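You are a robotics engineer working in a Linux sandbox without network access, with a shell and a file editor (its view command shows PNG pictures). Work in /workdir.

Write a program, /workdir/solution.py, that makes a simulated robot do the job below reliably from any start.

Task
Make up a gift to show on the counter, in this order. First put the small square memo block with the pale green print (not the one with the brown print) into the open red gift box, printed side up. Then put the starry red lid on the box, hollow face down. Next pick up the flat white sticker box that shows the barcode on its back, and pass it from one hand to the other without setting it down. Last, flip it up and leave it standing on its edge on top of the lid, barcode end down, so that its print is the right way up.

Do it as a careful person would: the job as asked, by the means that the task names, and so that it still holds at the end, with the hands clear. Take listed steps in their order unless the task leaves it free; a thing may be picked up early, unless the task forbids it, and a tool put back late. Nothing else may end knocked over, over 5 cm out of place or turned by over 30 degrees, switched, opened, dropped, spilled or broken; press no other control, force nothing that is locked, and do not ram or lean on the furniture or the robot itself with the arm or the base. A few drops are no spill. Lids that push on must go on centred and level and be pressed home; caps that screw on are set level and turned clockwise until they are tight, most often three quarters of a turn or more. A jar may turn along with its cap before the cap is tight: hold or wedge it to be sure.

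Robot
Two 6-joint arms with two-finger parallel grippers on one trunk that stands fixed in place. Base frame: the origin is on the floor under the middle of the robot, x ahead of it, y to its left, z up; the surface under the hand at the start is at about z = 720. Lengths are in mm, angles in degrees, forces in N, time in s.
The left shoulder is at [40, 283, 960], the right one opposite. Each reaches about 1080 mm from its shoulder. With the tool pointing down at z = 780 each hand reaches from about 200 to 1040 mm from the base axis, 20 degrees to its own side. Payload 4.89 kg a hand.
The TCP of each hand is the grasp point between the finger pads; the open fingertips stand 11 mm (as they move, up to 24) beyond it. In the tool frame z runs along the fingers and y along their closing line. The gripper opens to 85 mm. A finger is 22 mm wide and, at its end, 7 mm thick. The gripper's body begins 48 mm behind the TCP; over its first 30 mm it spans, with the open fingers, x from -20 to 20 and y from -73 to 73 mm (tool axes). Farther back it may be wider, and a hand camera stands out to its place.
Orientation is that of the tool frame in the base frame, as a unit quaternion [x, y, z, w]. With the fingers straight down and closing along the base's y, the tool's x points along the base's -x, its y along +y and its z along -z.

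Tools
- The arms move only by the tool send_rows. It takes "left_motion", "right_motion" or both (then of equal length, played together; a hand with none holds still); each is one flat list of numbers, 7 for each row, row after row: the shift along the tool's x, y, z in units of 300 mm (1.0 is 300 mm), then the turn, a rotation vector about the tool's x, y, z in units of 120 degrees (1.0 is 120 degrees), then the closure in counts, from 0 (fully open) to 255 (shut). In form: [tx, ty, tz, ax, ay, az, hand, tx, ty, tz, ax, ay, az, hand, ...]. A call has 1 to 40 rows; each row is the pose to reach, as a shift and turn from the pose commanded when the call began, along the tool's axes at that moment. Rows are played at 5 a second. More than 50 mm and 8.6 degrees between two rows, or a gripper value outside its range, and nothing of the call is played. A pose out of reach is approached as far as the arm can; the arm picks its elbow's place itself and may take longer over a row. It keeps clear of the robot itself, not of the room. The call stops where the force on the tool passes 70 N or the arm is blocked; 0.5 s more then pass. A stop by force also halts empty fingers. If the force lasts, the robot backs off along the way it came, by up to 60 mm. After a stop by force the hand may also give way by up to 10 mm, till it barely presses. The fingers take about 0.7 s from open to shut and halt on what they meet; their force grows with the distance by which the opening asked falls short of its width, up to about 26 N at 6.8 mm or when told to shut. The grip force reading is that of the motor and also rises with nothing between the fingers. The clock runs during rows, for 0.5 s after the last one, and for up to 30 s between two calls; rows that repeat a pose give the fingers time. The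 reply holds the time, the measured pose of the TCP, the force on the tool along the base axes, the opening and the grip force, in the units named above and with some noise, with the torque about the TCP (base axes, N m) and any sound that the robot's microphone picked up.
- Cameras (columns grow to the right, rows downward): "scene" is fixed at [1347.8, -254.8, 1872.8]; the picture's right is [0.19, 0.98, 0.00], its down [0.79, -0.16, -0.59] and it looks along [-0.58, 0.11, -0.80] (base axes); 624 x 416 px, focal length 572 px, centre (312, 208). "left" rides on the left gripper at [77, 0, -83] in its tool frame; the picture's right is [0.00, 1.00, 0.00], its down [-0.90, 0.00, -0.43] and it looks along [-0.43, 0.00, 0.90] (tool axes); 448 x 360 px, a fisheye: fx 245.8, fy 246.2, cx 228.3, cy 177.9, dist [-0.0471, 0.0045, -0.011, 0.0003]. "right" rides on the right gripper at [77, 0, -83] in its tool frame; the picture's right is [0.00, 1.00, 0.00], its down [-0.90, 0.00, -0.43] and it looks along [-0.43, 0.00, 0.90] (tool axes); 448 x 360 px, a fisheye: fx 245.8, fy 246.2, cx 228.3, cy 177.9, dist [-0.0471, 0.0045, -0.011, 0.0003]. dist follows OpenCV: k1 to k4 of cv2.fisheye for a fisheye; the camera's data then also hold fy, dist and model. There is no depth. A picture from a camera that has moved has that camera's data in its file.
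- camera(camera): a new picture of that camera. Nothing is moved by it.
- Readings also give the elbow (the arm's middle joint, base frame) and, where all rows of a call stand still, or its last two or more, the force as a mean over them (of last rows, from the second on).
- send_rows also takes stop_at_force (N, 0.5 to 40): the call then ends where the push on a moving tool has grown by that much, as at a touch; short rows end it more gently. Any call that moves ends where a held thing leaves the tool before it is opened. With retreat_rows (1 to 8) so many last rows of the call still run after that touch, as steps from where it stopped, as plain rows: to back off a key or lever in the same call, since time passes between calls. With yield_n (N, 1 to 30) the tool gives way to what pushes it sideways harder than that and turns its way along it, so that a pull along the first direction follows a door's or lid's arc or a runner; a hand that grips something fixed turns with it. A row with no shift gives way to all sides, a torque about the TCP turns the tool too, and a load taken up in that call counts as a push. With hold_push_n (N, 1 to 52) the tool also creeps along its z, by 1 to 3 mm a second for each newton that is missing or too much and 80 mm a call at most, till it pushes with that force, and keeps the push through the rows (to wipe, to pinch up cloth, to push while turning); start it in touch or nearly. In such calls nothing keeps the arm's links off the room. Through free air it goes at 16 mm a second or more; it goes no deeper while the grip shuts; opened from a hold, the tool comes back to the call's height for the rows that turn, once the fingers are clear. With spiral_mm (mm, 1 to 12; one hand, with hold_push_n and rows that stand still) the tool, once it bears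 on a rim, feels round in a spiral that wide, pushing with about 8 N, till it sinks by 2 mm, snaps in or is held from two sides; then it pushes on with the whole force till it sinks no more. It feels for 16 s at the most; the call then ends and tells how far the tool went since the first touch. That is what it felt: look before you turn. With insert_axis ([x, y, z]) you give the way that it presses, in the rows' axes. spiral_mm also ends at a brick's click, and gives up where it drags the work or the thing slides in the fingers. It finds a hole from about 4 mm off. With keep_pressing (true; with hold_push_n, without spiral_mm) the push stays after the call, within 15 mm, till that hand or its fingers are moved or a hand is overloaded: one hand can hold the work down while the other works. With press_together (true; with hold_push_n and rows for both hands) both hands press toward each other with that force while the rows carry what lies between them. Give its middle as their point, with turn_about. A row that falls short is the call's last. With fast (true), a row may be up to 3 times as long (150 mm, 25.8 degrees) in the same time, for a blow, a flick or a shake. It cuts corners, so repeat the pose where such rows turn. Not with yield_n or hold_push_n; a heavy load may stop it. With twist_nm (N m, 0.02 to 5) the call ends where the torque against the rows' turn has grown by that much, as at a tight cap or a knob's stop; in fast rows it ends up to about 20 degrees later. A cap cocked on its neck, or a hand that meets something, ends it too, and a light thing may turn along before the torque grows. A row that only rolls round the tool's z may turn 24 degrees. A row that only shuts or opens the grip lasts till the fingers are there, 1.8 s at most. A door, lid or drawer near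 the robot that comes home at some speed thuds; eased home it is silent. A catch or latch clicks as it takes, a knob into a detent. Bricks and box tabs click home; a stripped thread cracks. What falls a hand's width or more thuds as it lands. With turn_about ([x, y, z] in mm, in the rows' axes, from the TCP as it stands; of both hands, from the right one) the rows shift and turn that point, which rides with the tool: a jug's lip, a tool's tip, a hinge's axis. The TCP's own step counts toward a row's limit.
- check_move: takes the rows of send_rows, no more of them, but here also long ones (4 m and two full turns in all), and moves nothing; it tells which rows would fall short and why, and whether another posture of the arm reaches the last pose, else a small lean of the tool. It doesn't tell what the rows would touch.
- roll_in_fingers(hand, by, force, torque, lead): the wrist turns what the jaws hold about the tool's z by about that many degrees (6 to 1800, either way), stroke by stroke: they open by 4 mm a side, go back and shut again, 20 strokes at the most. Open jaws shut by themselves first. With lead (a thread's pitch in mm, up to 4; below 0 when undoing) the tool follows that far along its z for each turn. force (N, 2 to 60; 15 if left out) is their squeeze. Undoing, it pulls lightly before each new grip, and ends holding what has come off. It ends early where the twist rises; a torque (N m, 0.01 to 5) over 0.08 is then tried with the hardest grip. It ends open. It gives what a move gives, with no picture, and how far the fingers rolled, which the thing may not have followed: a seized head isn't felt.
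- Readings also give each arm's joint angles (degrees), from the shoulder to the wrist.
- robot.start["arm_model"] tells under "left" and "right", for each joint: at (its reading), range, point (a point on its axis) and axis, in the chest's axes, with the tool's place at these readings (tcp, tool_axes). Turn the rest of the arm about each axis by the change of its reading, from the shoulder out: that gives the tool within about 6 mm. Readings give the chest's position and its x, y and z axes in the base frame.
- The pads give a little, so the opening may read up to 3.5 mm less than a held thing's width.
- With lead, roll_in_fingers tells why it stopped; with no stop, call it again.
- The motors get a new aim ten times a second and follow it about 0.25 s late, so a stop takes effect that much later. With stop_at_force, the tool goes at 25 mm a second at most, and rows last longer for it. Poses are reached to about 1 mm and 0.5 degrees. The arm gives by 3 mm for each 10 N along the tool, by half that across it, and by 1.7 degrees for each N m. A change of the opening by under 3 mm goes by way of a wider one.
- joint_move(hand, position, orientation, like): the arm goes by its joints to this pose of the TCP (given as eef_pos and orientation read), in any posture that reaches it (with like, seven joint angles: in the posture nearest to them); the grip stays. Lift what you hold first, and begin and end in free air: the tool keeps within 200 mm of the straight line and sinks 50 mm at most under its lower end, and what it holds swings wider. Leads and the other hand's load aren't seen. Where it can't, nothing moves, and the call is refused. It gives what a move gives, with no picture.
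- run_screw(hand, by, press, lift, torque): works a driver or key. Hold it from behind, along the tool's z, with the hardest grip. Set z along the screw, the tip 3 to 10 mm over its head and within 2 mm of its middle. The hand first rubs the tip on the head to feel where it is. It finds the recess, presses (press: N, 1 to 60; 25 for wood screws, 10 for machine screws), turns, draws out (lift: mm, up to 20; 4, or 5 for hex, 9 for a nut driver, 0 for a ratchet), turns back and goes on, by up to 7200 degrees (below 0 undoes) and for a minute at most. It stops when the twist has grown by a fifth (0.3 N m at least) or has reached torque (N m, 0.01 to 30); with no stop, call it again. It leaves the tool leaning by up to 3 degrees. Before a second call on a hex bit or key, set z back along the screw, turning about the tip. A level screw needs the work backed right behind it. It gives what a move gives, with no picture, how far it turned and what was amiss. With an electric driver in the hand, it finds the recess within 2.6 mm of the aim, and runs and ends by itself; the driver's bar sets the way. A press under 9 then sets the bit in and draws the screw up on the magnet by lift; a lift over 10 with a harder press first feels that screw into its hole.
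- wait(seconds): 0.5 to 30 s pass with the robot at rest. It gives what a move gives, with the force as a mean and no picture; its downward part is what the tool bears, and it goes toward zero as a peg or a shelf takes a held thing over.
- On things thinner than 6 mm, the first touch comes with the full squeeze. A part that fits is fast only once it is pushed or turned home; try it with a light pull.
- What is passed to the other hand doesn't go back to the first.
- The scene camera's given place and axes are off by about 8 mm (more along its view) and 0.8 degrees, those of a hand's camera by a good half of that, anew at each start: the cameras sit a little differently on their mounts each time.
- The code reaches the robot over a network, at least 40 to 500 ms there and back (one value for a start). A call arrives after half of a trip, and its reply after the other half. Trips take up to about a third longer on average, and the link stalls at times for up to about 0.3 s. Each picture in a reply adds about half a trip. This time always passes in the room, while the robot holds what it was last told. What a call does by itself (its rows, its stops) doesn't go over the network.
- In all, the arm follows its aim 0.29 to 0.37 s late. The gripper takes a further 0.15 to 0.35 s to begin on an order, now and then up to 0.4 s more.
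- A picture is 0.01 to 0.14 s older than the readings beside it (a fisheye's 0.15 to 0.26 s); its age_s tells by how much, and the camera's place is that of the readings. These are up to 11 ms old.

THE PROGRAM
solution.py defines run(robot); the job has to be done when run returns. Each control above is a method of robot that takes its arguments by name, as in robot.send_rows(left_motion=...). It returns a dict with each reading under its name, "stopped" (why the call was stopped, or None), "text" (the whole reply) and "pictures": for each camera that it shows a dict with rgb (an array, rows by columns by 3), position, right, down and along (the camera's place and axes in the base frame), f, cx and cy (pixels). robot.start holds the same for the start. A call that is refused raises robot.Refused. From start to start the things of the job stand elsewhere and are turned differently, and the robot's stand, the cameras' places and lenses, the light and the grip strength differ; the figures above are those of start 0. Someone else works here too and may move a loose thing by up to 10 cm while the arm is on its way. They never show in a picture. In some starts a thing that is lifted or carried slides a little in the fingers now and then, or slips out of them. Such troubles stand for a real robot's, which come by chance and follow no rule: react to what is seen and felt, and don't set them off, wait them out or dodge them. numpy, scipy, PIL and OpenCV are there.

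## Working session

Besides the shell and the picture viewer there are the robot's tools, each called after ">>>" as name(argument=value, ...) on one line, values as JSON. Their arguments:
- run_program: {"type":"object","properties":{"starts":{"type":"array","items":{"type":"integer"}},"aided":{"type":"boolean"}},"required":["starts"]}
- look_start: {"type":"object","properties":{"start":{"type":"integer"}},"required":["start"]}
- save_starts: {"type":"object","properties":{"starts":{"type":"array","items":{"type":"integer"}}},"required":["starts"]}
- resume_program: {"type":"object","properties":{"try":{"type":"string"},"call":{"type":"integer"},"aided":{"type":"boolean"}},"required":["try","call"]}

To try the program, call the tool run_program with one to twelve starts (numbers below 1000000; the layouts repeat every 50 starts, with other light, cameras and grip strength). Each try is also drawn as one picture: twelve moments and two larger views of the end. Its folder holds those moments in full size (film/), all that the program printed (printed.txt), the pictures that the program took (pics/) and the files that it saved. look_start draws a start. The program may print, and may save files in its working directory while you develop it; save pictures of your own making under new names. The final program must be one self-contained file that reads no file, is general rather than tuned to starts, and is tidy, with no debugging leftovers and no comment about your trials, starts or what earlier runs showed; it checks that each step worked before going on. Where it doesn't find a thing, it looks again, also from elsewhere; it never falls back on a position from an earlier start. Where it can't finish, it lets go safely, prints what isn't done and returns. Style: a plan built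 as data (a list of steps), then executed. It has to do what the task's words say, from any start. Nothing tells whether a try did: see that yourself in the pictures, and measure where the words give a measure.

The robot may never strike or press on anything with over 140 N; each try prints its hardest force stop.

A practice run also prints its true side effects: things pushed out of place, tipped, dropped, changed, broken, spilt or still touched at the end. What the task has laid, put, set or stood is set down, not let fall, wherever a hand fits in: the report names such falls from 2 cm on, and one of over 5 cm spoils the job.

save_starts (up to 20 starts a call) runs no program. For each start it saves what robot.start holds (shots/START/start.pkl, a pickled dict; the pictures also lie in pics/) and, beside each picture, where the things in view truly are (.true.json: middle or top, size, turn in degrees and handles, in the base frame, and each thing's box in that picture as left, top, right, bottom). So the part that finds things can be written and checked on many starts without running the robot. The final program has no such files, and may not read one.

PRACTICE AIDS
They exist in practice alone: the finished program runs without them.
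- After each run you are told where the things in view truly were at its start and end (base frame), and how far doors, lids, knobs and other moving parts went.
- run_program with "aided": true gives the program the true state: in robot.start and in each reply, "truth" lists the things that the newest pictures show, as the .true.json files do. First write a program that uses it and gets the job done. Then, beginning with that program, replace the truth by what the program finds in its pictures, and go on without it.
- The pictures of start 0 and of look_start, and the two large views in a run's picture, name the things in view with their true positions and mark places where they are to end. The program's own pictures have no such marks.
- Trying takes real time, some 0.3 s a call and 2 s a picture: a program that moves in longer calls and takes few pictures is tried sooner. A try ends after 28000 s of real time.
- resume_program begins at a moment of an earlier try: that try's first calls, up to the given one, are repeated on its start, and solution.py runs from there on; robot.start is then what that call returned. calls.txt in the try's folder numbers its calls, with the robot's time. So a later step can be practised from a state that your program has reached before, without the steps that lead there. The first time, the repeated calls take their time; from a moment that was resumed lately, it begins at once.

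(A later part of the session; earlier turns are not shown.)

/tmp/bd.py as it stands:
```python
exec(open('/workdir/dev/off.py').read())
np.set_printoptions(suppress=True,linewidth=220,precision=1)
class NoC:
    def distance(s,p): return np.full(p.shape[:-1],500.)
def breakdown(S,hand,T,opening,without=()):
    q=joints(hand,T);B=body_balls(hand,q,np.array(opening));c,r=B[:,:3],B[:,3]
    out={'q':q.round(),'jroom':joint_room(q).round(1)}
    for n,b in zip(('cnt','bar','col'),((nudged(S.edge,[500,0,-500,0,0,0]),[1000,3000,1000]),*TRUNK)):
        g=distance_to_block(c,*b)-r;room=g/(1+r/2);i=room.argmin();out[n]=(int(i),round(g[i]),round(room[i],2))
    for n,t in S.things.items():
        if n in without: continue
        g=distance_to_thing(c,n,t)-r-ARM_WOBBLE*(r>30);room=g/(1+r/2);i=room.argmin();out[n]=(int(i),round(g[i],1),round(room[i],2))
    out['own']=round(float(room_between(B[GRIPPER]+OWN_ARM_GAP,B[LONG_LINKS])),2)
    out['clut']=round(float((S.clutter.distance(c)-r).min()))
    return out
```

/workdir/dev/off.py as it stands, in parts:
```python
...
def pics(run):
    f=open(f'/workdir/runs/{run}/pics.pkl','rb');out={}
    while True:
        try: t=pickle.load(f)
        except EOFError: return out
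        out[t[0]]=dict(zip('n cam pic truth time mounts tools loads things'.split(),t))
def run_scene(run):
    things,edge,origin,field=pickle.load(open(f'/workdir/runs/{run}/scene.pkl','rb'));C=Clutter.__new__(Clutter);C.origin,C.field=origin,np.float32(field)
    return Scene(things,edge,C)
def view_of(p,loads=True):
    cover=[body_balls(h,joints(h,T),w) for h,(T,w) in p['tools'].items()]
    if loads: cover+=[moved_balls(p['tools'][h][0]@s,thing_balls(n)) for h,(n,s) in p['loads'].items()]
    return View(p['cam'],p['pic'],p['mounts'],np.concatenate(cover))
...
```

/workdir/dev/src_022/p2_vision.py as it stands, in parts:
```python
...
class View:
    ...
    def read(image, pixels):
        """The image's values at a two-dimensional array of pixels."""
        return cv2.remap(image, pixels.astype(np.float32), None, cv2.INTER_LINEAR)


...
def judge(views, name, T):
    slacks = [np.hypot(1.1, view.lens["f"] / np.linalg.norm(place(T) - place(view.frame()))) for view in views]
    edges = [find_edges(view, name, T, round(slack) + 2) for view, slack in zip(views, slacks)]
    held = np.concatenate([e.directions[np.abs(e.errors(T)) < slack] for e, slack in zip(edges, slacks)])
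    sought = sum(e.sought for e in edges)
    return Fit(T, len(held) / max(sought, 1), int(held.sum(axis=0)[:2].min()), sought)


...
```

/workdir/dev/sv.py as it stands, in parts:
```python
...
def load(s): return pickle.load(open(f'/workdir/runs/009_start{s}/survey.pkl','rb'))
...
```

```bash
cd /workdir; cat src/p8_steps.py
```

```text
# ------------------------------------------------------------------------ looking round


def survey(work):
    work.scene = make_out(*work.survey_views())


def scene_is_known(work):
    return work.scene is not None


# ---------------------------------------------------------------------- the memo block


def pick_up_memo(work):
    scene = work.scene
    places = places_in_box(scene)
    faults = scene.snugness(MEMO, places)
    move = easiest([move for hand in HANDS for move in ways_to(scene, memo_holds(hand), places, faults)],
                   "take the memo block")
    if move.kind == "slide":
        return work.slide(move)
    (hand, (grip, _)), = move.holds.way(move.index).items()
    work.park(OTHER[hand])
    work.travel(hand, backed(scene.things[MEMO] @ grip, HOVER), JAW)
    if work.glance(MEMO, [hand]):
        work.arms.move({hand: backed(scene.things[MEMO] @ grip, 35)}, 20)
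        work.feel_way({hand: scene.things[MEMO] @ grip})
        work.grasp(hand, MEMO, scene.things[MEMO])
        work.arms.move({hand: shifted(work.arms.tool(hand), RISE * Z)}, 15)
        work.check_grip(hand)
        if move.kind == "shift":
            work.put_down(hand, move.target)


def pack_memo(work):
    scene, hand = work.scene, work.holder(MEMO)
    if hand is None:
        return pick_up_memo(work)
    move = work.best_place(hand, places_in_box(scene), 0.0, MEMO_SPAN)
    if move.strain > 3 * AGAIN:
        return work.put_aside(hand)
    work.travel(hand, work.tool_for(hand, shifted(move.target, (RISE + 10) * Z)))
    if work.glance(BOX, [hand]):
        target = min(places_in_box(scene), key=lambda T: sum(apart(T, move.target)))
        work.arms.move({hand: work.tool_for(hand, shifted(target, RISE * Z))}, 10)
        work.touch_down(hand, work.tool_for(hand, target), 20)
        work.let_go(hand, MEMO_RELEASE)


def memo_is_packed(work):
    """Whether the memo block is seen to lie in the box with its green print up."""
    things = work.scene.things

    def in_box(T):
        return T is not None and T[2, 2] > 0.9 and distance_to_block(place(T), things[BOX], SIZE[BOX]) < -5

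    if not in_box(things.get(MEMO)):
        return False
    hand = min(HANDS, key=lambda hand: np.linalg.norm(place(work.arms.tool(hand)) - place(things[BOX])))
    work.go_look(hand, things[BOX])
    views = work.look([hand])
    work.locate(BOX, views)
    if not in_box(search(views, MEMO, [bed_under(MEMO, places_in_box(work.scene)[0], 110)], {})):
        work.miss(MEMO)
    del things[MEMO]
    return True


# ----------------------------------------------------------------------------- the lid

SQUEEZE = {"hold_push_n": 16, "press_together": True}
BEARING = 3.5


def lid_route(scene, holds, start, target):
    """The freest way to carry the lid to just over the target: its strain and its corners."""
    options = []
    for height, nearer in product((RISE + 10, RISE + 30, RISE + 60), (0, 60, 130)):
        first, last = (lying(LID, *place(T)[:2], heading(T), COUNTER + height) for T in (start, target))
        ways = [first, shifted(between(first, last, 0.5), -nearer * X), last]
        route = np.concatenate([between(A, B, np.linspace(0, 1, 10)) for A, B in zip(ways, ways[1:])])
        strain = holds.strain(scene, route)[0] + scene.crowding(moved_balls(route, thing_balls(LID)), [LID])
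        jump = max(np.abs(np.diff(joints(hand, route @ grips[0]), axis=0)).max() for hand, grips in holds.grips.items())
        options.append((strain.max() + NEVER * (jump > 45) + (height + nearer - RISE) / 150,
                        [*ways, shifted(target, 28 * Z)]))
    return min(options, key=lambda option: option[0])


def held_lid(work):
    return between(*(work.load_pose(hand) for hand in HANDS), 0.5)


def spread_hands(work, lid, by):
    outward = work.across(lid) * by
    work.arms.move_off({hand: shifted(work.arms.tool(hand), MIRROR[hand][1] * outward) for hand in HANDS}, 3)


def carry_lid(work, target, mm=4.0):
    """Carries the lid between the hands, a few rows at a time, as long as it stays there."""
    while True:
        starts = {hand: work.load_pose(hand) for hand in HANDS}
        distance, angle = np.max([apart(work.arms.tool(hand), work.tool_for(hand, target)) for hand in HANDS], axis=0)
        rows = int(max(distance / mm, angle / 2)) + 2
        shares = np.arange(1, rows + 1)[:10] / rows
        paths = {hand: work.tool_for(hand, between(start, target, shares)) for hand, start in starts.items()}
        work.arms.play(paths, **SQUEEZE)
        if not work.squeezing():
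            raise Trouble("the lid slipped from between the hands")
        if max(apart(work.arms.tool(hand), path[-1])[0] for hand, path in paths.items()) > 8:
            raise Trouble("the lid cannot be carried further")
        if rows <= len(shares):
            return


def squeeze_lid(work, way):
    """Takes the lid between the hands; tells whether it was still where it was planned for."""
    arms, things = work.arms, work.scene.things
    for hand in sorted(HANDS, key=lambda hand: np.linalg.norm(place(arms.tool(hand)) - place(things[LID]))):
        work.travel(hand, shifted(things[LID], RISE * Z) @ way[hand][0], way[hand][1])
    if not work.glance(LID, HANDS):
        return False
    lid = things[LID]
    arms.move({hand: shifted(lid, 30 * Z) @ grip for hand, (grip, _) in way.items()}, 15)
    work.feel_way({hand: lid @ grip for hand, (grip, _) in way.items()})
    work.confirm(LID, HANDS)
    spread_hands(work, lid, 2 - LID_GAP)
    arms.stay(HANDS, 8, **SQUEEZE)
    felt = {hand: shifted(arms.tool(hand) @ inverse(grip), MIRROR[hand][1] * (LID_GAP + 0.5) * work.across(lid))
            for hand, (grip, _) in way.items()}
    LOG("squeezed", [err(T, lid) for T in felt.values()])
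    if apart(*felt.values())[0] > 7:
        spread_hands(work, lid, LID_GAP)
        raise Trouble("the lid is not between the hands")
    broad = [T for hand, T in felt.items() if way[hand][1]]
    middle = between(broad[0], broad[-1], 0.5)
    for hand in HANDS:
        work.take(hand, LID, lying(LID, *place(middle)[:2], heading(middle)))
    return True


def follow_lid(work):
    """Measures how far the lid has slid sideways between the hands."""
    lid = held_lid(work)
    sideways = np.abs(np.cross(Z, work.across(lid) @ lid[:3, :3])).round()
    views = work.arms.look(HANDS)
    fit = fit_thing(views, LID, lid, np.array([*(10 * sideways), 0, 0, 0]), (20, 10, 5, 3))
    LOG("in hand", err(fit.pose, lid), fit)
    if fit.support > 0.5:
        for hand in HANDS:
            work.take(hand, LID, work.load_pose(hand) @ inverse(lid) @ fit.pose)


def lower_lid(work, target, top):
    """Lowers the lid from `top` over the target till it bears; gives that height and the wrench."""
    carry_lid(work, shifted(target, top * Z), 2)
    free = work.arms.wrench(place(target))
    for height in np.arange(top - 3.5, -10, -3.5):
        carry_lid(work, shifted(target, height * Z), 2)
        load = work.arms.wrench(place(target)) - free
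        if load[2] > BEARING:
            LOG("lay", height, load.round(1), err(held_lid(work), target))
            return height, load
    raise Trouble("nothing bears the lid")


def release_lid(work, at):
    work.loads.clear()
    work.scene.things[LID] = at
    spread_hands(work, at, LID_GAP + 3)
    work.arms.move_off({hand: shifted(work.arms.tool(hand), RISE * Z) for hand in HANDS}, 15)


def lay_lid(work, target):
    lower_lid(work, target, 12)
    release_lid(work, target)


def ease_over_rim(work, seat):
    """Lowers the lid onto the box, edging toward the side where it bears on the rim."""
    for _ in range(7):
        height, load = lower_lid(work, seat, SIZE[LID][2] + 4)
        if height < 7:
            return seat
        carry_lid(work, shifted(seat, (SIZE[LID][2] + 4) * Z), 2)
        seat = shifted(seat, 1.7 * unit(np.array([-load[4], load[3], 0])))
    raise Trouble("the lid does not go over the rim")


def bring_lid(work, target):
    for corner in lid_route(work.scene, work.hold_on(LID), held_lid(work), target)[1]:
        carry_lid(work, corner)


def put_lid_aside(work):
    scene = work.scene
    spots = free_spots(scene, LID)
    detours = np.array([apart(held_lid(work), spot) for spot in spots]) @ [1 / 200, 1 / 60]
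    moves = best_moves(work.hold_on(LID).lifting_strain(scene, spots) + detours, "put", None, spots, 6)
    for move in moves:
        move.strain += lid_route(scene, work.hold_on(LID), held_lid(work), move.target)[0]
    target = easiest(moves, "set the lid down").target
    bring_lid(work, target)
    lay_lid(work, target)


def seat_lid(work, seat):
    """With the lid held over the box: makes sure that the box is still there, and lays the lid on it."""
    things = work.scene.things
    follow_lid(work)
    work.notice_moves(work.look(["scene"]))
    if min(sum(apart(T, seat)) for T in seats_on(things[BOX])) > 6:
        raise Trouble("the gift box has been moved")
    release_lid(work, ease_over_rim(work, seat))
    lid = things.pop(LID)
    things[GIFT] = lying(GIFT, *place(lid)[:2], heading(lid))
    del things[BOX]


def nudge_box(work, move):
    """Draws the open box a little way over the counter by one of its walls."""
    arms, things = work.arms, work.scene.things
    (hand, (grip, opening)), = move.holds.way(move.index).items()
    work.park(OTHER[hand])
    work.travel(hand, backed(things[BOX] @ grip, HOVER), opening)
    if work.glance(BOX, [hand]):
        arms.move({hand: backed(things[BOX] @ grip, 35)}, 20)
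        work.feel_way({hand: things[BOX] @ grip})
        arms.grip(hand, 0.0)
        work.box_nudged = True
        arms.move({hand: shifted(move.target @ grip, Z)}, 4, 2)
        things[BOX] = move.target
        arms.grip(hand, opening)
        work.withdraw(hand)


def measure_box(work):
    views = []
    for hand in sorted(HANDS, key=lambda hand: -apart(work.arms.tool(hand), PARKED[hand])[0]):
        work.park(OTHER[hand])
        work.go_look(hand, work.scene.things[BOX], 260)
        views += work.look([hand])
    if not work.locate(BOX, views):
        work.miss(BOX)


def put_lid_on(work):
    scene, holds = work.scene, lid_holds()
    if work.holder(LID):
        return put_lid_aside(work)
    measure_box(work)
    work.park(*HANDS)
    moves = ways_to(scene, holds, seats_on(scene.things[BOX]))
    for move in moves:
        if move.kind != "slide" and move.strain < TOO_TIGHT:
            move.strain += lid_route(scene, move.holds[[move.index]], scene.things[LID], move.target)[0] / 2
    if not work.box_nudged and min(move.strain for move in moves) > AGAIN:
        moves += box_nudges(scene, holds)
    move = easiest(moves, "bring the lid to the box")
    if move.kind == "slide":
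        work.slide(move)
    elif move.kind == "nudge":
        nudge_box(work, move)
    elif squeeze_lid(work, move.holds.way(move.index)):
        bring_lid(work, move.target)
        (seat_lid if move.kind == "put" else lay_lid)(work, move.target)


def lid_is_on(work):
    if GIFT not in work.scene.things:
        return False
    work.glance(GIFT, HANDS)
    return True


def press_lid(work):
    scene, arms, gift = work.scene, work.arms, work.scene.things[GIFT]
    moves = []
    for hand in HANDS:
        holds = top_holds(GIFT, gift, hand)
        tools = gift @ holds.grips[hand]
        swing = np.abs(joints(hand, tools) - joints(hand, arms.tool(hand))).max(axis=-1)
        faults = 3 * (1 + tools[:, 2, 2]) + swing / 300
        moves += best_moves(holds.lifting_strain(scene, gift[None]) + faults[:, None], "press", holds, gift[None])
    move = easiest(moves, "press the lid")
    (hand, (grip, opening)), = move.holds.way(move.index).items()
    work.park(OTHER[hand])
    work.travel(hand, backed(gift @ grip, HOVER), opening)
    if work.glance(GIFT, [hand]):
        goal = scene.things[GIFT] @ grip
        arms.move({hand: shifted(goal, 30 * Z)}, 20)
        work.touch_down(hand, goal, 22)
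        arms.stay([hand], 8, hold_push_n=12)
        work.lid_home = abs(place(arms.tool(hand))[2] - place(goal)[2] + 1) < 4
        LOG("proud", place(arms.tool(hand))[2] - place(goal)[2])
        arms.move_off({hand: shifted(arms.tool(hand), 20 * Z)}, 8)
        work.withdraw(hand)


def lid_is_home(work):
    return work.lid_home


# --------------------------------------------------------------------- the sticker box


def pinch_strain(scene, holds, poses):
    (hand,) = holds.grips
    return np.maximum(holds.lifting_strain(scene, poses), holds.backed(hand, PINCH_APPROACH).strain(scene, poses))


def standing_faults(scene, holds):
    """For each pinch, the strain of the best way to stand the sticker box on the lid with it."""
    (grips,) = holds.grips.values()
    stands, faults = stands_on_lid(scene)
    along, aside, _ = place(grips).T
    lever = (aside / 60) ** 2 + 2 * (np.maximum(along + 55, 0) / 60) ** 2
    return (pinch_strain(scene, holds, stands) + faults).min(axis=1) + lever


def giving_faults(hand, holds):
    """For each pinch, how much it is in the way of the other hand at the box's top end."""
    along, aside, _ = place(holds.grips[hand]).T
    slant = holds.grips[hand][:, 1, 2]
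    own_side = MIRROR[hand][1]
    return (along < -50) * (np.maximum(42 - own_side * aside, 0) / 30 + np.maximum(own_side * slant + 0.4, 0))


def taking_strain(scene, holds, poses):
    """The strain of pinching the sticker box where it lies, more so where the wrist has to rise beside something."""
    (grips,) = holds.grips.values()
    wrists = place(backed(poses @ grips[:, None], HAND_LENGTH)) + 150 * Z
    return pinch_strain(scene, holds, poses) + 5 * np.maximum(1 - scene.clutter.distance(wrists) / 250, 0)


def ways_to_pinch(scene, receiver):
    """Pinches on the sticker box where it is, and slides that bring it to where it can be pinched."""
    sticker = scene.things[STICKER]
    inside = carried(inverse(scene.edge), place(sticker)[None])[0, 0]
    offsets = np.array([scene.edge[:3, :3] @ [OVER_EDGE - inside, aside, 0] for aside in range(-400, 401, 40)])
    targets, tight = slid(scene, STICKER, offsets)
    moves, onward = [], []
    for hand in HANDS:
        holds = sticker_holds(hand)
        faults = standing_faults(scene, holds) if hand == receiver else (
            giving_faults(hand, holds) + 4 * AGAIN * (receiver is not None))
        moves += best_moves(taking_strain(scene, holds, sticker[None]) + faults[:, None], "pinch", holds, sticker[None])
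        onward.append((taking_strain(scene, holds, targets) + faults[:, None]).min(axis=0))
    if not lies_on_counter(STICKER, sticker):
        return moves + slides_off(scene, STICKER)
    faults = np.min(onward, axis=0) + tight + np.linalg.norm(offsets, axis=1) / 150 + AGAIN
    return moves * int(inside < OVER_EDGE + 10) + slides(scene, STICKER, targets, faults)


def pick_up_sticker(work):
    """Slides the sticker box till it stands out over the counter's edge, and pinches it there."""
    scene, arms = work.scene, work.arms
    sticker = scene.things[STICKER]
    move = easiest(ways_to_pinch(scene, work.receiver), "take the sticker box")
    if move.kind == "slide":
        return work.slide(move)
    (hand, (grip, opening)), = move.holds.way(move.index).items()
    work.park(OTHER[hand])
    work.travel(hand, backed(sticker @ grip, PINCH_APPROACH), opening)
    work.go_look(OTHER[hand], sticker, 330)
    if work.glance(STICKER, [OTHER[hand]]):
        work.park(OTHER[hand])
        arms.move({hand: backed(scene.things[STICKER] @ grip, PINCH_APPROACH - 10)}, 10)
        work.feel_way({hand: scene.things[STICKER] @ grip})
        work.grasp(hand, STICKER, scene.things[STICKER])
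        arms.move({hand: shifted(arms.tool(hand), 50 * Z)}, 10)
        work.check_grip(hand)


def sticker_is_held(work):
    return work.holder(STICKER) is not None


def choose_meeting(work, giver, poses):
    """The best of these poses to pass the sticker box at, and the other hand's pinch."""
    scene, taker = work.scene, OTHER[giver]
    offer = inverse(work.loads[giver][1])
    holds = sticker_holds(taker)
    grippers = (moved_balls(grips, gripper_balls(PINCH_OPENING)) for grips in (holds.grips[taker], offer))
    faults = standing_faults(scene, holds) + strain_of(room_between(*grippers, wary=10))
    usable = np.argsort(faults)[:70]
    pairs = Holds.of(STICKER, [{giver: (offer, PINCH_OPENING), **holds.way(index)} for index in usable])
    own = scene.crowding(moved_balls(poses, thing_balls(STICKER))) + (place(poses)[:, 2] - COUNTER) / 200
    reach = strain_of(joint_room(joints(taker, poses @ pairs.grips[taker][:, None])) / 25) + faults[usable, None]
    near = np.argsort(own + scene.strain(giver, poses @ offer, PINCH_OPENING) + reach.min(axis=0))[:100]
    poses, own = poses[near], own[near]
    stages = [pairs, *(pairs.backed(hand, PINCH_APPROACH) for hand in HANDS)]
    table = np.max([stage.strain(scene, poses) for stage in stages], axis=0) + reach[:, near] + own
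    return easiest(best_moves(table, "pass", pairs, poses), "pass the sticker box")


def pass_sticker(work):
    scene, arms = work.scene, work.arms
    if not sticker_is_held(work):
        return pick_up_sticker(work)
    giver = work.holder(STICKER)
    taker = OTHER[giver]
    rest = UPRIGHT if work.load_pose(giver)[2, 2] > 0 else OVERTURNED
    poses = np.array([scene.edge @ pose([x, y, z], turn(Z, yaw) @ rest) for x, y, z, yaw in product(
        (60, 120, 180, 240), range(-200, 201, 50), (120, 160, 210, 240), range(0, 360, 15))])
    work.park(taker)
    work.travel(giver, work.tool_for(giver, choose_meeting(work, giver, poses).target))
    work.go_look(taker, work.load_pose(giver), 330)
    work.follow_sticker(giver)
    move = choose_meeting(work, giver, work.load_pose(giver)[None])
    grip, opening = move.holds.way(move.index)[taker]
    work.travel(taker, backed(move.target @ grip, PINCH_APPROACH), opening)
    work.check_grip(giver)
    work.feel_way({taker: move.target @ grip})
    work.grasp(taker, STICKER, work.load_pose(giver))
    work.receiver = taker
    del work.loads[giver]
    arms.grip(giver, opening)
    arms.move_off({giver: backed(arms.tool(giver), PINCH_APPROACH)}, 12)


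def sticker_is_passed(work):
    return work.receiver is not None


def stand_sticker(work):
    scene, hand = work.scene, work.receiver
    if work.holder(STICKER) != hand:
        return pass_sticker(work)
    other = OTHER[hand]
    work.park(other)
    move = work.best_place(hand, *stands_on_lid(scene), PINCH_OPENING)
    if move.strain > TOO_TIGHT:
        return work.put_aside(hand)
    work.travel(hand, work.tool_for(hand, shifted(move.target, 45 * Z)))
    work.go_look(other, move.target, 340)
    if work.glance(GIFT, [other]):
        target = min(stands_on_lid(scene)[0], key=lambda T: apart(T, move.target)[1])
        work.follow_sticker(hand)
        work.arms.move({hand: work.tool_for(hand, shifted(target, 35 * Z))}, 8, 3)
        work.touch_down(hand, work.tool_for(hand, target), 20)
        work.confirm(GIFT, [other])
        work.let_go(hand, PINCH_OPENING)
        scene.things[STICKER] = target


def sticker_stands(work):
    """Whether the sticker box is seen to stand on the lid with its barcode end down."""
    things = work.scene.things

    def in_place(T):
        return T[2, 0] < -0.99 and apart(T, stands_on_lid(work.scene)[0][0])[0] < 20

    if STICKER not in things or not in_place(things[STICKER]):
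        return False
    work.park(work.receiver)
    work.go_look(OTHER[work.receiver], things[STICKER], 340)
    fit = fit_thing(work.look(CAMERAS), STICKER, things[STICKER], freedom(things[STICKER]))
    LOG("stands", err(fit.pose, things[STICKER]), fit)
    if fit.support < 0.55 or not in_place(fit.pose):
        work.miss(STICKER)
    return True


# ---------------------------------------------------------------------------- the plan


def clear_hands(work):
    """Sets down whatever is still held, and takes the hands away."""
    if work.holder(LID):
        put_lid_aside(work)
    for hand in list(work.loads):
        work.put_aside(hand)
    work.park(*HANDS)


def hands_are_clear(work):
    return all(work.is_parked(hand) for hand in HANDS)


@dataclass
class Step:
    """`act` is gone through, `goes` times at most, until `done` holds."""

    title: str
    act: Callable
    done: Callable
    goes: int


PLAN = [
    Step("find the things on the counter", survey, scene_is_known, 3),
    Step("put the memo block into the gift box", pack_memo, memo_is_packed, 24),
    Step("put the lid on the gift box", put_lid_on, lid_is_on, 10),
    Step("press the lid home", press_lid, lid_is_home, 4),
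    Step("pick up the sticker box", pick_up_sticker, sticker_is_held, 10),
    Step("pass the sticker box to the other hand", pass_sticker, sticker_is_passed, 10),
    Step("stand the sticker box on the lid", stand_sticker, sticker_stands, 10),
    Step("take the hands away", clear_hands, hands_are_clear, 4),
]


def carry_out(step, work, troubles):
    troubled = False
    for _ in range(step.goes):
        try:
            if work.scene:
                if troubled:
                    work.recover()
                work.find_lost()
                if troubled and step.done(work):
                    return True
            troubled = False
            step.act(work)
            if step.done(work):
                return True
        except troubles as trouble:
            print(f"{step.title}: {trouble}")
            troubled = True
    return False


def run(robot):
    work, troubles = Worker(robot), (Trouble, robot.Refused)
    for index, step in enumerate(PLAN):
        if not carry_out(step, work, troubles):
            if work.scene:
                work.lost.clear()
                carry_out(PLAN[-1], work, troubles)
            print("Not done:", "; ".join(step.title for step in PLAN[index:-1] or PLAN[-1:]))
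            return
        for spots in work.scene.shunned.values():
            spots.clear()
    print("The gift is made up.")
```

```bash
cd /workdir; cat dev/dbg.py; cat dev/off.py; cat /tmp/t5.py; ls runs | tail -40
```

```text
# ---- development logging
import time as _time, traceback as _tb
import pickle as _pk
_p = open('pics.pkl', 'wb'); _g = open('rows.txt', 'w')
_f = open('log.txt', 'w'); _W = []; _t0 = _time.time()
def _fmt(a):
    if isinstance(a, Fit): return f"fit(s={a.support:.2f},f={a.firmness},n={a.sought})"
    if isinstance(a, np.ndarray) and a.shape == (4, 4): return f"[{place(a).round(1).tolist()} h{heading(a):.1f} z{a[:3,2].round(2).tolist()}]"
    if isinstance(a, np.ndarray): return str(a.round(2).tolist()) if a.size < 10 else 'arr'
    if isinstance(a, Move): return f"Move({a.strain:.2f},{a.kind},{a.holds.name},{ {h:(_fmt(g),float(o)) for h,(g,o) in a.holds.way(a.index).items()} },{_fmt(a.target)})"
    if isinstance(a, dict): return '{' + ','.join(f"{k}:{_fmt(v)}" for k, v in a.items()) + '}'
    if isinstance(a, (list, tuple)): return '[' + ','.join(_fmt(v) for v in a[:6]) + ']'
    if isinstance(a, float): return f"{a:.2f}"
    if isinstance(a, (View,)): return a.camera
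    if isinstance(a, (Worker, Scene, Arms, Holds)): return ''
    return str(a)
def LOG(*a):
    w = _W[0] if _W else None
    _f.write(f"{w.arms.reading['time'] if w else 0:6.1f} #{w.arms.robot.n if w else 0} r{_time.time()-_t0:.0f} " + ' '.join(_fmt(x) for x in a) + '\n'); _f.flush()
def err(A, B):
    D = inverse(B) @ A
    return np.concatenate([place(D), Rotation.from_matrix(D[:3, :3]).as_rotvec(degrees=True)]).round(1)
def _wrap(owner, name):
    f = owner[name] if isinstance(owner, dict) else getattr(owner, name)
    def g(*a, **k):
        try: r = f(*a, **k)
        except Trouble as e:
            LOG('!!', name, *a, '->', e); raise
        LOG(name, *(a if name not in ('easiest',) else a[1:]), '->', r, *([a[0].scene.things[a[1]]] if name == 'locate' else []))
        return r
    if isinstance(owner, dict): owner[name] = g
    else: setattr(owner, name, g)
for _n in ('travel', 'touch_down', 'locate', 'glance', 'follow_sticker', 'recover', 'grasp', 'feel_way', 'slide', 'confirm', 'find_lost'): _wrap(Worker, _n)
for _n in ('easiest', 'nudge_box', 'put_lid_aside'): _wrap(globals(), _n)
class _Robot:
    def __init__(s, r): s.r, s.n, s.start, s.Refused = r, 0, r.start, r.Refused
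    def __getattr__(s, k):
        def f(**kw):
            s.n += 1; r = getattr(s.r, k)(**kw)
            if k == 'check_move':
                if 'fall short' in r['text']: LOG('!! check', r['text'][:200])
                return r
            if k == 'camera':
                _pk.dump((s.n, kw['camera'], r['pictures'][kw['camera']], r.get('truth'), _W[0].arms.reading['time'], {c: m.copy() for c, m in _W[0].arms.mounts.items()}, {h: (_W[0].arms.tool(h), _W[0].arms.opening(h)) for h in HANDS}, dict(_W[0].loads), dict(_W[0].scene.things) if _W[0].scene else None), _p); _p.flush()
            else:
                _g.write(f"#{s.n} {r['time']} {k} { {a: (len(b) // 7 if 'motion' in a else b) for a, b in kw.items()} } " + ' | '.join(f"{r[h + '_eef_pos']} F{r[h + '_contact_force']} M{r[h + '_moment']} w{r[h + '_gripper_width']} g{r[h + '_gripper_force']} q{r[h + '_joint angles']}" for h in HANDS) + f" {r.get('stopped') or ''}\n"); _g.flush()
            if r.get('stopped') and 'as was asked' not in r['stopped']: LOG('STOP', r['stopped'])
            if 'heard' in r.get('text', ''): LOG('SOUND', r['text'].split('heard')[-1][:60].strip())
            if r.get('truth') and k == 'camera':
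                LOG('   truth', kw['camera'], '; '.join(f"{t['name'][-11:]} {t['centre']} {t.get('yaw')} {t.get('tilt')}" for t in r['truth'] if 'centre' in t and any(x in t['name'] for x in ('memo', 'gift box', 'sticker')) and t.get('size')))
            return r
        return f
_init = Worker.__init__
def _winit(s, robot): _init(s, robot); _W[:] = [s]
Worker.__init__ = _winit
_carry_out = carry_out
def carry_out(step, work, troubles):
    LOG('=====', step.title, work.scene.things if work.scene else '')
    return _carry_out(step, work, troubles)
_run = run
_mo = make_out
def make_out(*a):
    S = _mo(*a); _pk.dump((S.things, S.edge, S.clutter.origin, np.float16(S.clutter.field)), open('scene.pkl', 'wb')); return S
def run(robot):
    try: _run(_Robot(robot))
    except Exception:
        _f.write(_tb.format_exc()); _f.flush(); raise
import sys,time,pickle,glob,json,re
exec(''.join(open(f).read() for f in sorted(glob.glob('/workdir/src/p*.py'))))
TN={MEMO:'memo block',BOX:'red gift box',LID:'gift box lid',STICKER:'winter sticker box'}
def truth_of(s):
    txt=open('/workdir/dev/tab.txt').read();blk=re.split(r'\n(?=\d+ cam)',txt)[s%50];out={}
    for n,t in TN.items():
        m=re.search(r'  '+t+r' \[(.*?)\] \[.*?\] (\S+)',blk);c=eval('['+m[1]+']');out[n]=lying(n,c[0],c[1],float(m[2])+(90 if n==STICKER else 0))
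    return out
def views_of(path):
    D=pickle.load(open(path,'rb'));mounts={c:np.zeros(6) for c in CAMERAS};V=[]
    for cam,lens,clear in D['raw']:
        v=View(cam,lens,mounts,np.zeros((0,4)));v.clear=np.float32(clear);V.append(v)
    return V
def err(n,T,t): return np.round([*(place(T)-place(t))[:2],wrapped(heading(T)-heading(t),{MEMO:90,STICKER:360}.get(n,180))],1).tolist()
def draw(S,extra=()):
    C=S.clutter;h=((C.field<0)*(np.arange(C.field.shape[2])+1)).max(-1)
    im=cv2.applyColorMap((np.sqrt(h/43)*255).astype(np.uint8),cv2.COLORMAP_JET);im[h==0]=255;im=cv2.resize(im,None,fx=2.5,fy=2.5,interpolation=0)
    def rect(T,size,col):
        p=carried(T,np.array([[1,1,0],[1,-1,0],[-1,-1,0],[-1,1,0]])*np.array(size)/2);cv2.polylines(im,[np.int32(((p[:,:2]-C.origin[:2])/7+.5)*2.5)[:,::-1].copy()],True,col,1)
    for n,T in S.things.items(): rect(T,SIZE[n],(0,0,0))
    o=np.round((place(S.things[STICKER])[:2]-[641,230])/50)*50
    for c,sz,y in (((910,-370),(200,140,0),-93),((965,375),(111,58,0),0),((730,665),(430,300,0),90),((855,370),(60,90,0),0)): rect(pose([*(o+c),0],turn(Z,y)),sz,(255,0,255))
    for T,sz,col in extra: rect(T,sz,col)
    return im
def sheet(tiles,cols=4):
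    tiles=list(tiles)
    while len(tiles)%cols: tiles.append(tiles[0]*0)
    cv2.imwrite('/workdir/dev/v.png',np.vstack([np.hstack(tiles[i:i+cols]) for i in range(0,len(tiles),cols)]))
def scene_of(s):
    things,edge,origin,field=pickle.load(open(f'/workdir/dev/scenes/{s}.pkl','rb'));C=Clutter.__new__(Clutter);C.origin,C.field=origin,np.float32(field)
    return Scene(things,edge,C)
def layout(s,base=None):
    tr=truth_of(s) if isinstance(s,int) else s
    if s==11: tr[MEMO]=lying(MEMO,814,-154,-38)
    b=base if base is not None else (s if isinstance(s,int) and s<12 else 1)
    S=scene_of(b);d=np.round((place(tr[STICKER])-place(S.things[STICKER]))/50)*50
    S.clutter.origin=S.clutter.origin+d;S.edge=shifted(S.edge,d*[1,0,0]);S.things=tr
    return S
def pics(run):
    f=open(f'/workdir/runs/{run}/pics.pkl','rb');out={}
    while True:
        try: t=pickle.load(f)
        except EOFError: return out
        out[t[0]]=dict(zip('n cam pic truth time mounts tools loads things'.split(),t))
def run_scene(run):
    things,edge,origin,field=pickle.load(open(f'/workdir/runs/{run}/scene.pkl','rb'));C=Clutter.__new__(Clutter);C.origin,C.field=origin,np.float32(field)
    return Scene(things,edge,C)
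def view_of(p,loads=True):
    cover=[body_balls(h,joints(h,T),w) for h,(T,w) in p['tools'].items()]
    if loads: cover+=[moved_balls(p['tools'][h][0]@s,thing_balls(n)) for h,(n,s) in p['loads'].items()]
    return View(p['cam'],p['pic'],p['mounts'],np.concatenate(cover))
def qs(run,n):
    l=[l for l in open(f'/workdir/runs/{run}/rows.txt') if l.startswith(f'#{n} ')][0]
    return {h:np.delete(np.array(eval(x)),2) for h,x in zip(HANDS,re.findall(r' q(\[.*?\])',l))}
def overlay(v,name,T,col=(0,255,0),im=None,scale=2):
    im=cv2.resize(np.uint8(v.rgb[...,::-1]*(0.6+0.4*v.clear[...,None])),None,fx=scale,fy=scale) if im is None else im
    c=np.array(list(product((-.5,.5),repeat=3)))*SIZE[name]
    for a in c:
        for b in c:
            if (a!=b).sum()==1: cv2.polylines(im,[np.int32((v.project(carried(T,np.linspace(a,b,12)))+.5)*scale)],False,col,1)
    return im
exec(open('/tmp/bd.py').read())
run='022_start57';P=pics(run);S=run_scene(run);M=P[max(P)]['mounts'];print(M)
p=P[28];p['mounts']=M;v=view_of(p);im=None
for n,T in S.things.items(): im=overlay(v,n,T,im=im);print(n,judge([v],n,T).support,judge([v],n,T).sought)
v.mounts={c:np.zeros(6) for c in CAMERAS}
for n,T in S.things.items(): im=overlay(v,n,T,(255,0,0),im=im)
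sheet([im],1)
for r in sorted(glob.glob('/workdir/runs/0[12]*_start*/scene.pkl')):
    run=r.split('/')[-2]
    try: P=pics(run)
    except Exception as e: continue
    if 28 not in P or P[28]['cam']!='scene': continue
    S=run_scene(run);M=P[max(P)]['mounts'];p=P[28];p['mounts']=M;v=view_of(p)
    v0=view_of(p);v0.mounts={c:np.zeros(6) for c in CAMERAS};pts=np.array([place(T) for T in S.things.values()])
    print(run,M['scene'],[f'{judge([v],n,T).support:.2f}' for n,T in S.things.items()],'px',(v.project(pts)-v0.project(pts)).mean(0))
016_start11
016_start12
016_start13
016_start14
016_start16
016_start17
016_start18
016_start19
017_start6
018_start6
019_start11
019_start13
019_start16
019_start19
019_start20
019_start21
019_start22
019_start24
020_start20
021_start11
021_start22
021_start23
021_start24
021_start25
021_start26
021_start27
021_start28
021_start29
022_start50
022_start51
022_start52
022_start53
022_start54
022_start55
022_start56
022_start57
022_start58
022_start59
022_start60
022_start62
```

```bash
cd /workdir; cat dev/mock.py
```

```text
exec(open('/workdir/dev/off.py').read())
import os
np.set_printoptions(suppress=True,linewidth=200,precision=1)
VERB=os.environ.get('V')
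def err(*a): pass
def rand_layout(seed):
    rng=np.random.default_rng(seed);o=np.r_[rng.choice([-50,0,50],2),0]
    tr={STICKER:shifted(lying(STICKER,641,230,0),o)}
    blocks=[(shifted(lying(LID,910,-370,-93),o),[200,140,70]),(shifted(lying(LID,965,375,0),o),[111,58,270]),(shifted(lying(LID,855,370,0),o),[60,90,30]),(shifted(lying(LID,1078,-230,0),o),[70,70,22])]
    for n,lo,hi in ((BOX,(660,-140),(880,130)),(LID,(630,-450),(860,-100)),(MEMO,(740,-220),(980,150))):
        while True:
            T=shifted(lying(n,*rng.uniform(lo,hi),rng.uniform(0,360)),o)
            p=moved_balls(T,thing_balls(n) if n!=BOX else thing_balls(LID))[:,:3]*[1,1,0]+[0,0,730]
            if all(distance_to_block(p,B,s).min()>32 for B,s in blocks+[(t,SIZE[k]) for k,t in tr.items()]) and p[:,0].min()>575+o[0]: break
        tr[n]=T
    return tr
class Rob:
    class Refused(Exception): pass
    start={}
def gaps(a,b): return (np.linalg.norm(a[...,:,None,:3]-b[...,None,:,:3],axis=-1)-a[...,:,None,3]-b[...,None,:,3])
def simulate(s):
    S=layout(s) if s<30 else layout(rand_layout(s),s%12)
    for r in sorted(glob.glob(f'/workdir/runs/*_start{s}/scene.pkl'))[-1:] if s<30 else (): S=run_scene(r.split('/')[-2])
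    o=np.round((place(S.things[STICKER])-[641,230,729])/50)*50
    true=[(pose(np.add(c,o),turn(Z,y)),sz) for c,sz,y in (((910,-370,755),(200,140,70),-93),((965,375,855),(111,58,270),0),((730,665,750),(358,228,60),90),((730,665,810),(386,256,60),90),((730,665,870),(410,280,60),90),((730,665,930),(430,300,62),90),((855,370,736),(60,90,32),0),((1078,-230,731),(70,70,22),0))]
    if os.environ.get('MOVE'):
        rng=np.random.default_rng(s)
        while True:
            T=shifted(S.things[STICKER],turn(Z,rng.uniform(0,360))@X*rng.uniform(40,100))@pose(axes=turn(Z,rng.uniform(-1,1)*float(os.environ['MOVE'])))
            if S.snugness(STICKER,shifted(T,10*Z))<.1 and place(T)[0]>place(S.edge)[0]+70: S.things[STICKER]=T;break
    st=dict(T={h:PARKED[h] for h in HANDS},w={h:85. for h in HANDS},rows=0,acts=[]);M={}
    def LOG(*a):
        if a[0]=='route' and (a[2]>1 or a[4]>3): st['acts'].append(f'[route{a[1][0]}{a[2]:.1f}/{a[4]:.0f}]')
    Arms.tool=lambda a,h:st['T'][h];Arms.opening=lambda a,h:st['w'][h];Arms.can_follow=lambda *a:True
    def note(k,v,lim,*more):
        v=float(np.min(v));M[k]=min(M.get(k,1e9),v)
        if VERB and v<lim: print('    ',k,round(v),*more)
    def play(a,paths,**k):
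        n=len(next(iter(paths.values())));st['rows']+=n+3
        B={};L={}
        for h in HANDS:
            P=paths.get(h,np.repeat(st['T'][h][None],n,0))
            prev=np.concatenate([st['T'][h][None],P[:-1]])
            if h in paths:
                w=a.asked[h];st['w'][h]=70 if w==58 else 18 if w==14.4 else w
                d=np.array([apart(x,y) for x,y in zip(prev,P)]).max(0)
                if d[0]>50 or d[1]>8.6: st['acts'].append(f'BIGROW{d}')
            F=np.concatenate([between(x,y,np.array([1/3,2/3,1])) for x,y in zip(prev,P)])
            q=joints(h,F);B[h]=body_balls(h,q,np.full(len(F),st['w'][h]));B[h][:,37:,3]-=7
            L[h]=np.concatenate([B[h],W.load_balls(h,F)],axis=1) if h in W.loads else B[h]
            st['T'][h]=P[-1]
            if h not in paths: continue
            at=(h,place(P[0]),place(P[-1]))
            note('jnt',joint_room(q),5,*at)
            D=np.array([distance_to_block(L[h][...,:3],*b)-L[h][...,3] for b in true]);k=np.unravel_index(D.argmin(),D.shape);note('clut',D,15,*at,[int(i) for i in k],L[h][k[1:]],'field',S.clutter.distance(L[h][k[1:]][None,:3])-L[h][k[1:]][3])
            note('cnt',distance_to_block(B[h][:,32:,:3],nudged(S.edge,[500,0,-500,0,0,0]),[1000,3000,1000])-B[h][:,32:,3],20,*at)
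            note('own',gaps(B[h][:,GRIPPER],B[h][:,LONG_LINKS]),35,*at)
            note('thg',[1e3]+[(distance_to_thing(B[h][:,37:,:3],n,T)-B[h][:,37:,3]).min() for n,T in S.things.items()],25,*at)
        G=gaps(B['left'],B['right']);G2=G.copy();G2[:,:37,:37]=1e3;k=np.unravel_index(G2.argmin(),G2.shape);note('link',G2.min(),40,list(paths),[int(i) for i in k],len(G),B['left'][k[0],k[1]],B['right'][k[0],k[2]],place(st['T']['left']),place(st['T']['right']));note('hand',G[:,:37,:37].min(),4,list(paths))
        return False
    Arms.play=play;Arms.look=lambda a,c,cover=():[None]*len(c)
    Arms.wrench=lambda a,about:np.array([0,0,10.*(place(held_lid(W))[2]<about[2]-1),0,0,0])
    def td(w,h,goal,early): w.arms.move({h:goal},4)
    Worker.touch_down=td;Worker.squeezing=lambda w:True
    g=globals();g['LOG']=LOG;g['fit_thing']=lambda v,n,T,*a,**k:Fit(T,1,50,100);g['judge']=lambda v,n,T:Fit(T,1,50,100)
    g['search']=lambda v,n,*a,**k:S.things[n];g['as_printed']=lambda v,n,T:T;Worker.follow_sticker=lambda w,h:None
    def ez(moves,what):
        m=_ez(moves,what);st['acts'].append(f"{m.holds.name[:3]}-{m.kind}{''.join(h[0] for h in m.holds.grips) if len(m.holds.grips)==1 else ''}{'N' if any(o[m.index]==0 for o in m.holds.openings.values()) else ''}:{m.strain:.1f}")
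        if VERB: print(what,round(m.strain,2),m.kind,{h:(place(g),g[:3,2].round(2),g[:3,0].round(2)) for h,(g,o) in m.holds.way(m.index).items()},place(m.target),heading(m.target))
        return m
    g['easiest']=ez
    W=Worker(Rob);W.scene=S;t=time.time();ok=True
    for step in PLAN[1:]:
        if os.environ.get('FROM') and 'sticker' not in step.title and 'hands' not in step.title:
            if BOX in S.things: b=S.things.pop(BOX);S.things={GIFT:lying(GIFT,*place(b)[:2],heading(b)),STICKER:S.things[STICKER]}
            continue
        if not carry_out(step,W,(Trouble,)): ok=False;break
        for v in S.shunned.values(): v.clear()
    print(s,'OK' if ok else 'FAIL',f"e{place(S.edge)[0]:.0f} t{st['rows']/5:.0f} cpu{time.time()-t:.0f}",' '.join(f'{k}{v:.0f}' for k,v in M.items()),'|',' '.join(st['acts']),flush=True)
_ez=easiest
if __name__=='__main__':
    for a in sys.argv[1:]:
        for s in (range(*map(int,a.split(':'))) if ':' in a else [int(a)]): simulate(s)
```

```bash
cd /workdir; export OMP_NUM_THREADS=1 OPENBLAS_NUM_THREADS=1; cat > /tmp/t6.py <<'E'
exec(open('/workdir/dev/off.py').read())
np.set_printoptions(suppress=True,precision=1,linewidth=200)
for r in sorted(glob.glob('/workdir/runs/0[12]*_start*/scene.pkl')):
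    run=r.split('/')[-2]
    if run<'016': continue
    try: P=pics(run)
    except Exception as e: continue
    if 28 not in P or P[28]['cam']!='scene': continue
    S=run_scene(run);M=P[max(P)]['mounts'];p=P[28];p['mounts']=M;v=view_of(p)
    print(run,np.array(p['pic']['position']),round(p['pic']['f']),M['scene'],[f'{judge([v],n,T).support:.2f}/{judge([v],n,T).sought}' for n,T in S.things.items()])
E
python /tmp/t6.py; python - <<'E'
import json,numpy as np
for s in range(30):
    import glob
    f=[x for x in glob.glob(f'/workdir/shots/{s}/pics/*scene.json') if 'true' not in x]
    d=json.load(open(f[0]));print(s,np.round(d['position']),round(d['f']),end=' | ')
E
```

```text
016_start11 [1168.5  329.5 1402.1] 572 [ 4.4 -2.8 -0.1 -0.   0.1 -0.2] ['0.99/96', '1.00/106', '1.00/88', '1.00/44']
016_start12 [1338.7 -301.6 1358.4] 524 [ -5.3   0.2 -15.1  -0.6   0.1   0.3] ['0.97/96', '1.00/106', '1.00/88', '1.00/44']
016_start13 [1058.4 -414.4 1509.3] 406 [ 5.3  8.1 17.  -0.3  0.7 -0.6] ['0.95/96', '0.94/106', '1.00/88', '1.00/44']
016_start14 [ 967.3  546.1 1467.8] 531 [-2.4  1.  -3.2  0.5  0.7  0.1] ['0.84/96', '0.99/106', '1.00/84', '1.00/44']
016_start16 [1223.8  100.9 1534.6] 505 [ 2.7 -3.   8.  -0.7  0.3  0.1] ['0.94/96', '0.97/106', '1.00/88', '1.00/44']
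016_start17 [1534.3  504.6 1555.6] 572 [ 2.  -8.2 -0.2 -0.2  1.   0.3] ['0.97/90', '0.99/100', '1.00/88', '1.00/44']
016_start18 [1670.1  153.2 1577. ] 572 [-4.  -0.9  7.6 -0.5  0.2 -0.2] ['0.97/96', '1.00/106', '1.00/88', '1.00/44']
016_start19 [1051.6 -659.9 1461. ] 426 [-0.  -0.7 10.4 -0.1  1.1  0.6] ['0.99/96', '1.00/106', '1.00/88', '1.00/44']
019_start11 [1168.5  329.5 1402.1] 572 [ 4.4 -2.5  0.1  0.   0.  -0.2] ['0.99/96', '1.00/106', '1.00/88', '1.00/44']
019_start13 [1058.4 -414.4 1509.3] 406 [ 4.8  8.2 16.9 -0.3  0.7 -0.6] ['0.95/96', '0.94/106', '1.00/88', '1.00/44']
019_start16 [1223.8  100.9 1534.6] 505 [ 2.9 -3.   7.9 -0.7  0.3  0. ] ['0.96/96', '0.96/106', '1.00/88', '1.00/44']
019_start19 [1051.6 -659.9 1461. ] 426 [ 0.2 -0.5 10.6 -0.1  1.1  0.6] ['0.99/96', '1.00/106', '1.00/88', '1.00/44']
019_start20 [1202.  -212.6 1543.9] 448 [  6.5  -0.1 -10.2  -0.4  -0.4  -0.4] ['1.00/96', '0.97/106', '1.00/88', '1.00/44']
019_start21 [1348.9 -237.1 1457. ] 513 [-3.8  1.8 12.2 -0.7  0.1 -0.1] ['0.95/96', '0.96/106', '0.84/88', '1.00/44']
019_start22 [1267.1 -435.7 1456.9] 484 [ 1.6  0.6 -8.4 -0.1  0.4 -0.3] ['0.98/96', '0.99/106', '1.00/88', '1.00/44']
019_start24 [1042.4  558.7 1363.1] 572 [  9.    0.7 -22.5   0.5  -0.5   1.3] ['1.00/96', '0.97/106', '1.00/88', '1.00/44']
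021_start11 [1168.5  329.5 1402.1] 572 [ 5.1 -2.7 -0.1  0.   0.  -0.2] ['0.99/96', '1.00/106', '1.00/88', '1.00/44']
021_start22 [1267.1 -435.7 1456.9] 484 [ 2.1  0.4 -8.3 -0.1  0.3 -0.4] ['0.98/96', '0.99/106', '1.00/88', '1.00/44']
021_start23 [1385.2  573.2 1651.2] 572 [  3.   -3.5 -13.   -0.   -0.6  -0.1] ['0.99/96', '0.98/106', '1.00/88', '1.00/44']
021_start24 [1042.4  558.7 1363.1] 572 [  9.    0.6 -22.8   0.5  -0.5   1.3] ['1.00/96', '0.96/106', '1.00/88', '1.00/44']
021_start25 [1230.4   91.6 1425. ] 480 [ 2.7 -0.7  0.6 -0.6  0.5  1. ] ['0.99/96', '1.00/106', '1.00/88', '1.00/44']
021_start26 [1061.2  344.5 1514.9] 461 [-3.7 -7.6 -6.3 -1.3 -1.1  1. ] ['0.98/96', '1.00/104', '1.00/88', '1.00/44']
021_start27 [ 981.5  494.9 1458.1] 572 [-3.7  0.2  0.6  0.2  0.1  0.2] ['1.00/96', '0.99/106', '1.00/70', '1.00/44']
021_start28 [1465.9 -379.1 1376.8] 535 [ 1.3  1.2 -7.7 -1.2  0.7 -0.7] ['0.92/96', '1.00/106', '1.00/88', '1.00/44']
021_start29 [ 817.5  592.4 1538.5] 456 [ 3.2 -1.6  5.4 -0.3  0.2 -0.4] ['0.99/96', '1.00/106', '1.00/88', '1.00/44']
022_start50 [1061.6 -855.8 1749.3] 571 [ 0.8  0.7  2.1 -0.6  0.2 -1.2] ['0.96/96', '0.97/106', '1.00/88', '1.00/44']
022_start51 [1323.7 -115.1 1490.5] 520 [ 1.8 -0.4  2.6 -0.  -0.4 -0.4] ['0.98/96', '1.00/106', '1.00/88', '1.00/44']
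022_start52 [1395.6  233.2 1297.6] 554 [-2.6  2.6 12.1 -0.8 -0.3 -0.3] ['1.00/96', '1.00/106', '1.00/88', '1.00/44']
022_start53 [ 828.4 -500.6 1492.7] 486 [ 2.  -1.5 13.6  0.3  0.4 -0.6] ['0.98/96', '1.00/106', '1.00/88', '1.00/44']
022_start54 [1061.8 -421.8 1631.7] 422 [-2.1  1.5 -9.8 -0.4  0.2  0.5] ['0.96/96', '1.00/106', '1.00/88', '1.00/44']
022_start55 [1423.8 -426.  1775.1] 572 [-0.2  0.1  4.6 -0.  -0.1 -1.2] ['0.95/96', '1.00/106', '1.00/88', '1.00/44']
022_start56 [1039.3 -211.1 1593. ] 465 [-7.4 10.3 -5.7 -0.  -0.  -0.4] ['0.98/96', '0.91/106', '1.00/88', '1.00/44']
022_start57 [ 190.9  594.3 1348.5] 504 [0. 0. 0. 0. 0. 0.] ['0.00/0', '0.00/0', '0.00/0', '0.00/0']
022_start58 [ 980.5  485.8 1584.3] 509 [-4.2 -6.5 -1.7  0.3 -0.4 -0.1] ['0.99/96', '1.00/106', '1.00/66', '1.00/44']
022_start59 [ 830.2  550.8 1458.7] 454 [ 0.2 -2.7 -6.6 -0.4 -0.6 -0.4] ['0.97/96', '0.99/106', '1.00/85', '1.00/44']
022_start60 [1000.1  628.7 1334.6] 527 [ -6.7   0.5 -18.1   0.2   0.5   0.1] ['0.96/96', '0.83/106', '1.00/88', '1.00/44']
022_start62 [1665.3   14.1 1591.9] 572 [ 7.1 -4.1 -2.2 -0.5  0.1  0.2] ['0.96/96', '0.88/106', '1.00/88', '1.00/44']
0 [1348. -255. 1873.] 572 | 1 [ 594.  606. 1434.] 414 | 2 [1085.  694. 1320.] 572 | 3 [1208.  470. 1454.] 496 | 4 [1054. -655. 1490.] 401 | 5 [1272.  232. 1456.] 567 | 6 [1147.  486. 1324.] 547 | 7 [1098.  217. 1569.] 572 | 8 [1007. -765. 1469.] 422 | 9 [ 835. -727. 1512.] 382 | 10 [1156.  437. 1406.] 509 | 11 [1168.  330. 1402.] 572 | 12 [1339. -302. 1358.] 524 | 13 [1058. -414. 1509.] 406 | 14 [ 967.  546. 1468.] 531 | 15 [ 977.  539. 1389.] 484 | 16 [1224.  101. 1535.] 505 | 17 [1534.  505. 1556.] 572 | 18 [1670.  153. 1577.] 572 | 19 [1052. -660. 1461.] 426 | 20 [1202. -213. 1544.] 448 | 21 [1349. -237. 1457.] 513 | 22 [1267. -436.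 1457.] 484 | 23 [1385.  573. 1651.] 572 | 24 [1042.  559. 1363.] 572 | 25 [1230.   92. 1425.] 480 | 26 [1061.  344. 1515.] 461 | 27 [ 982.  495. 1458.] 572 | 28 [1466. -379. 1377.] 535 | 29 [ 818.  592. 1538.] 456 | 
```

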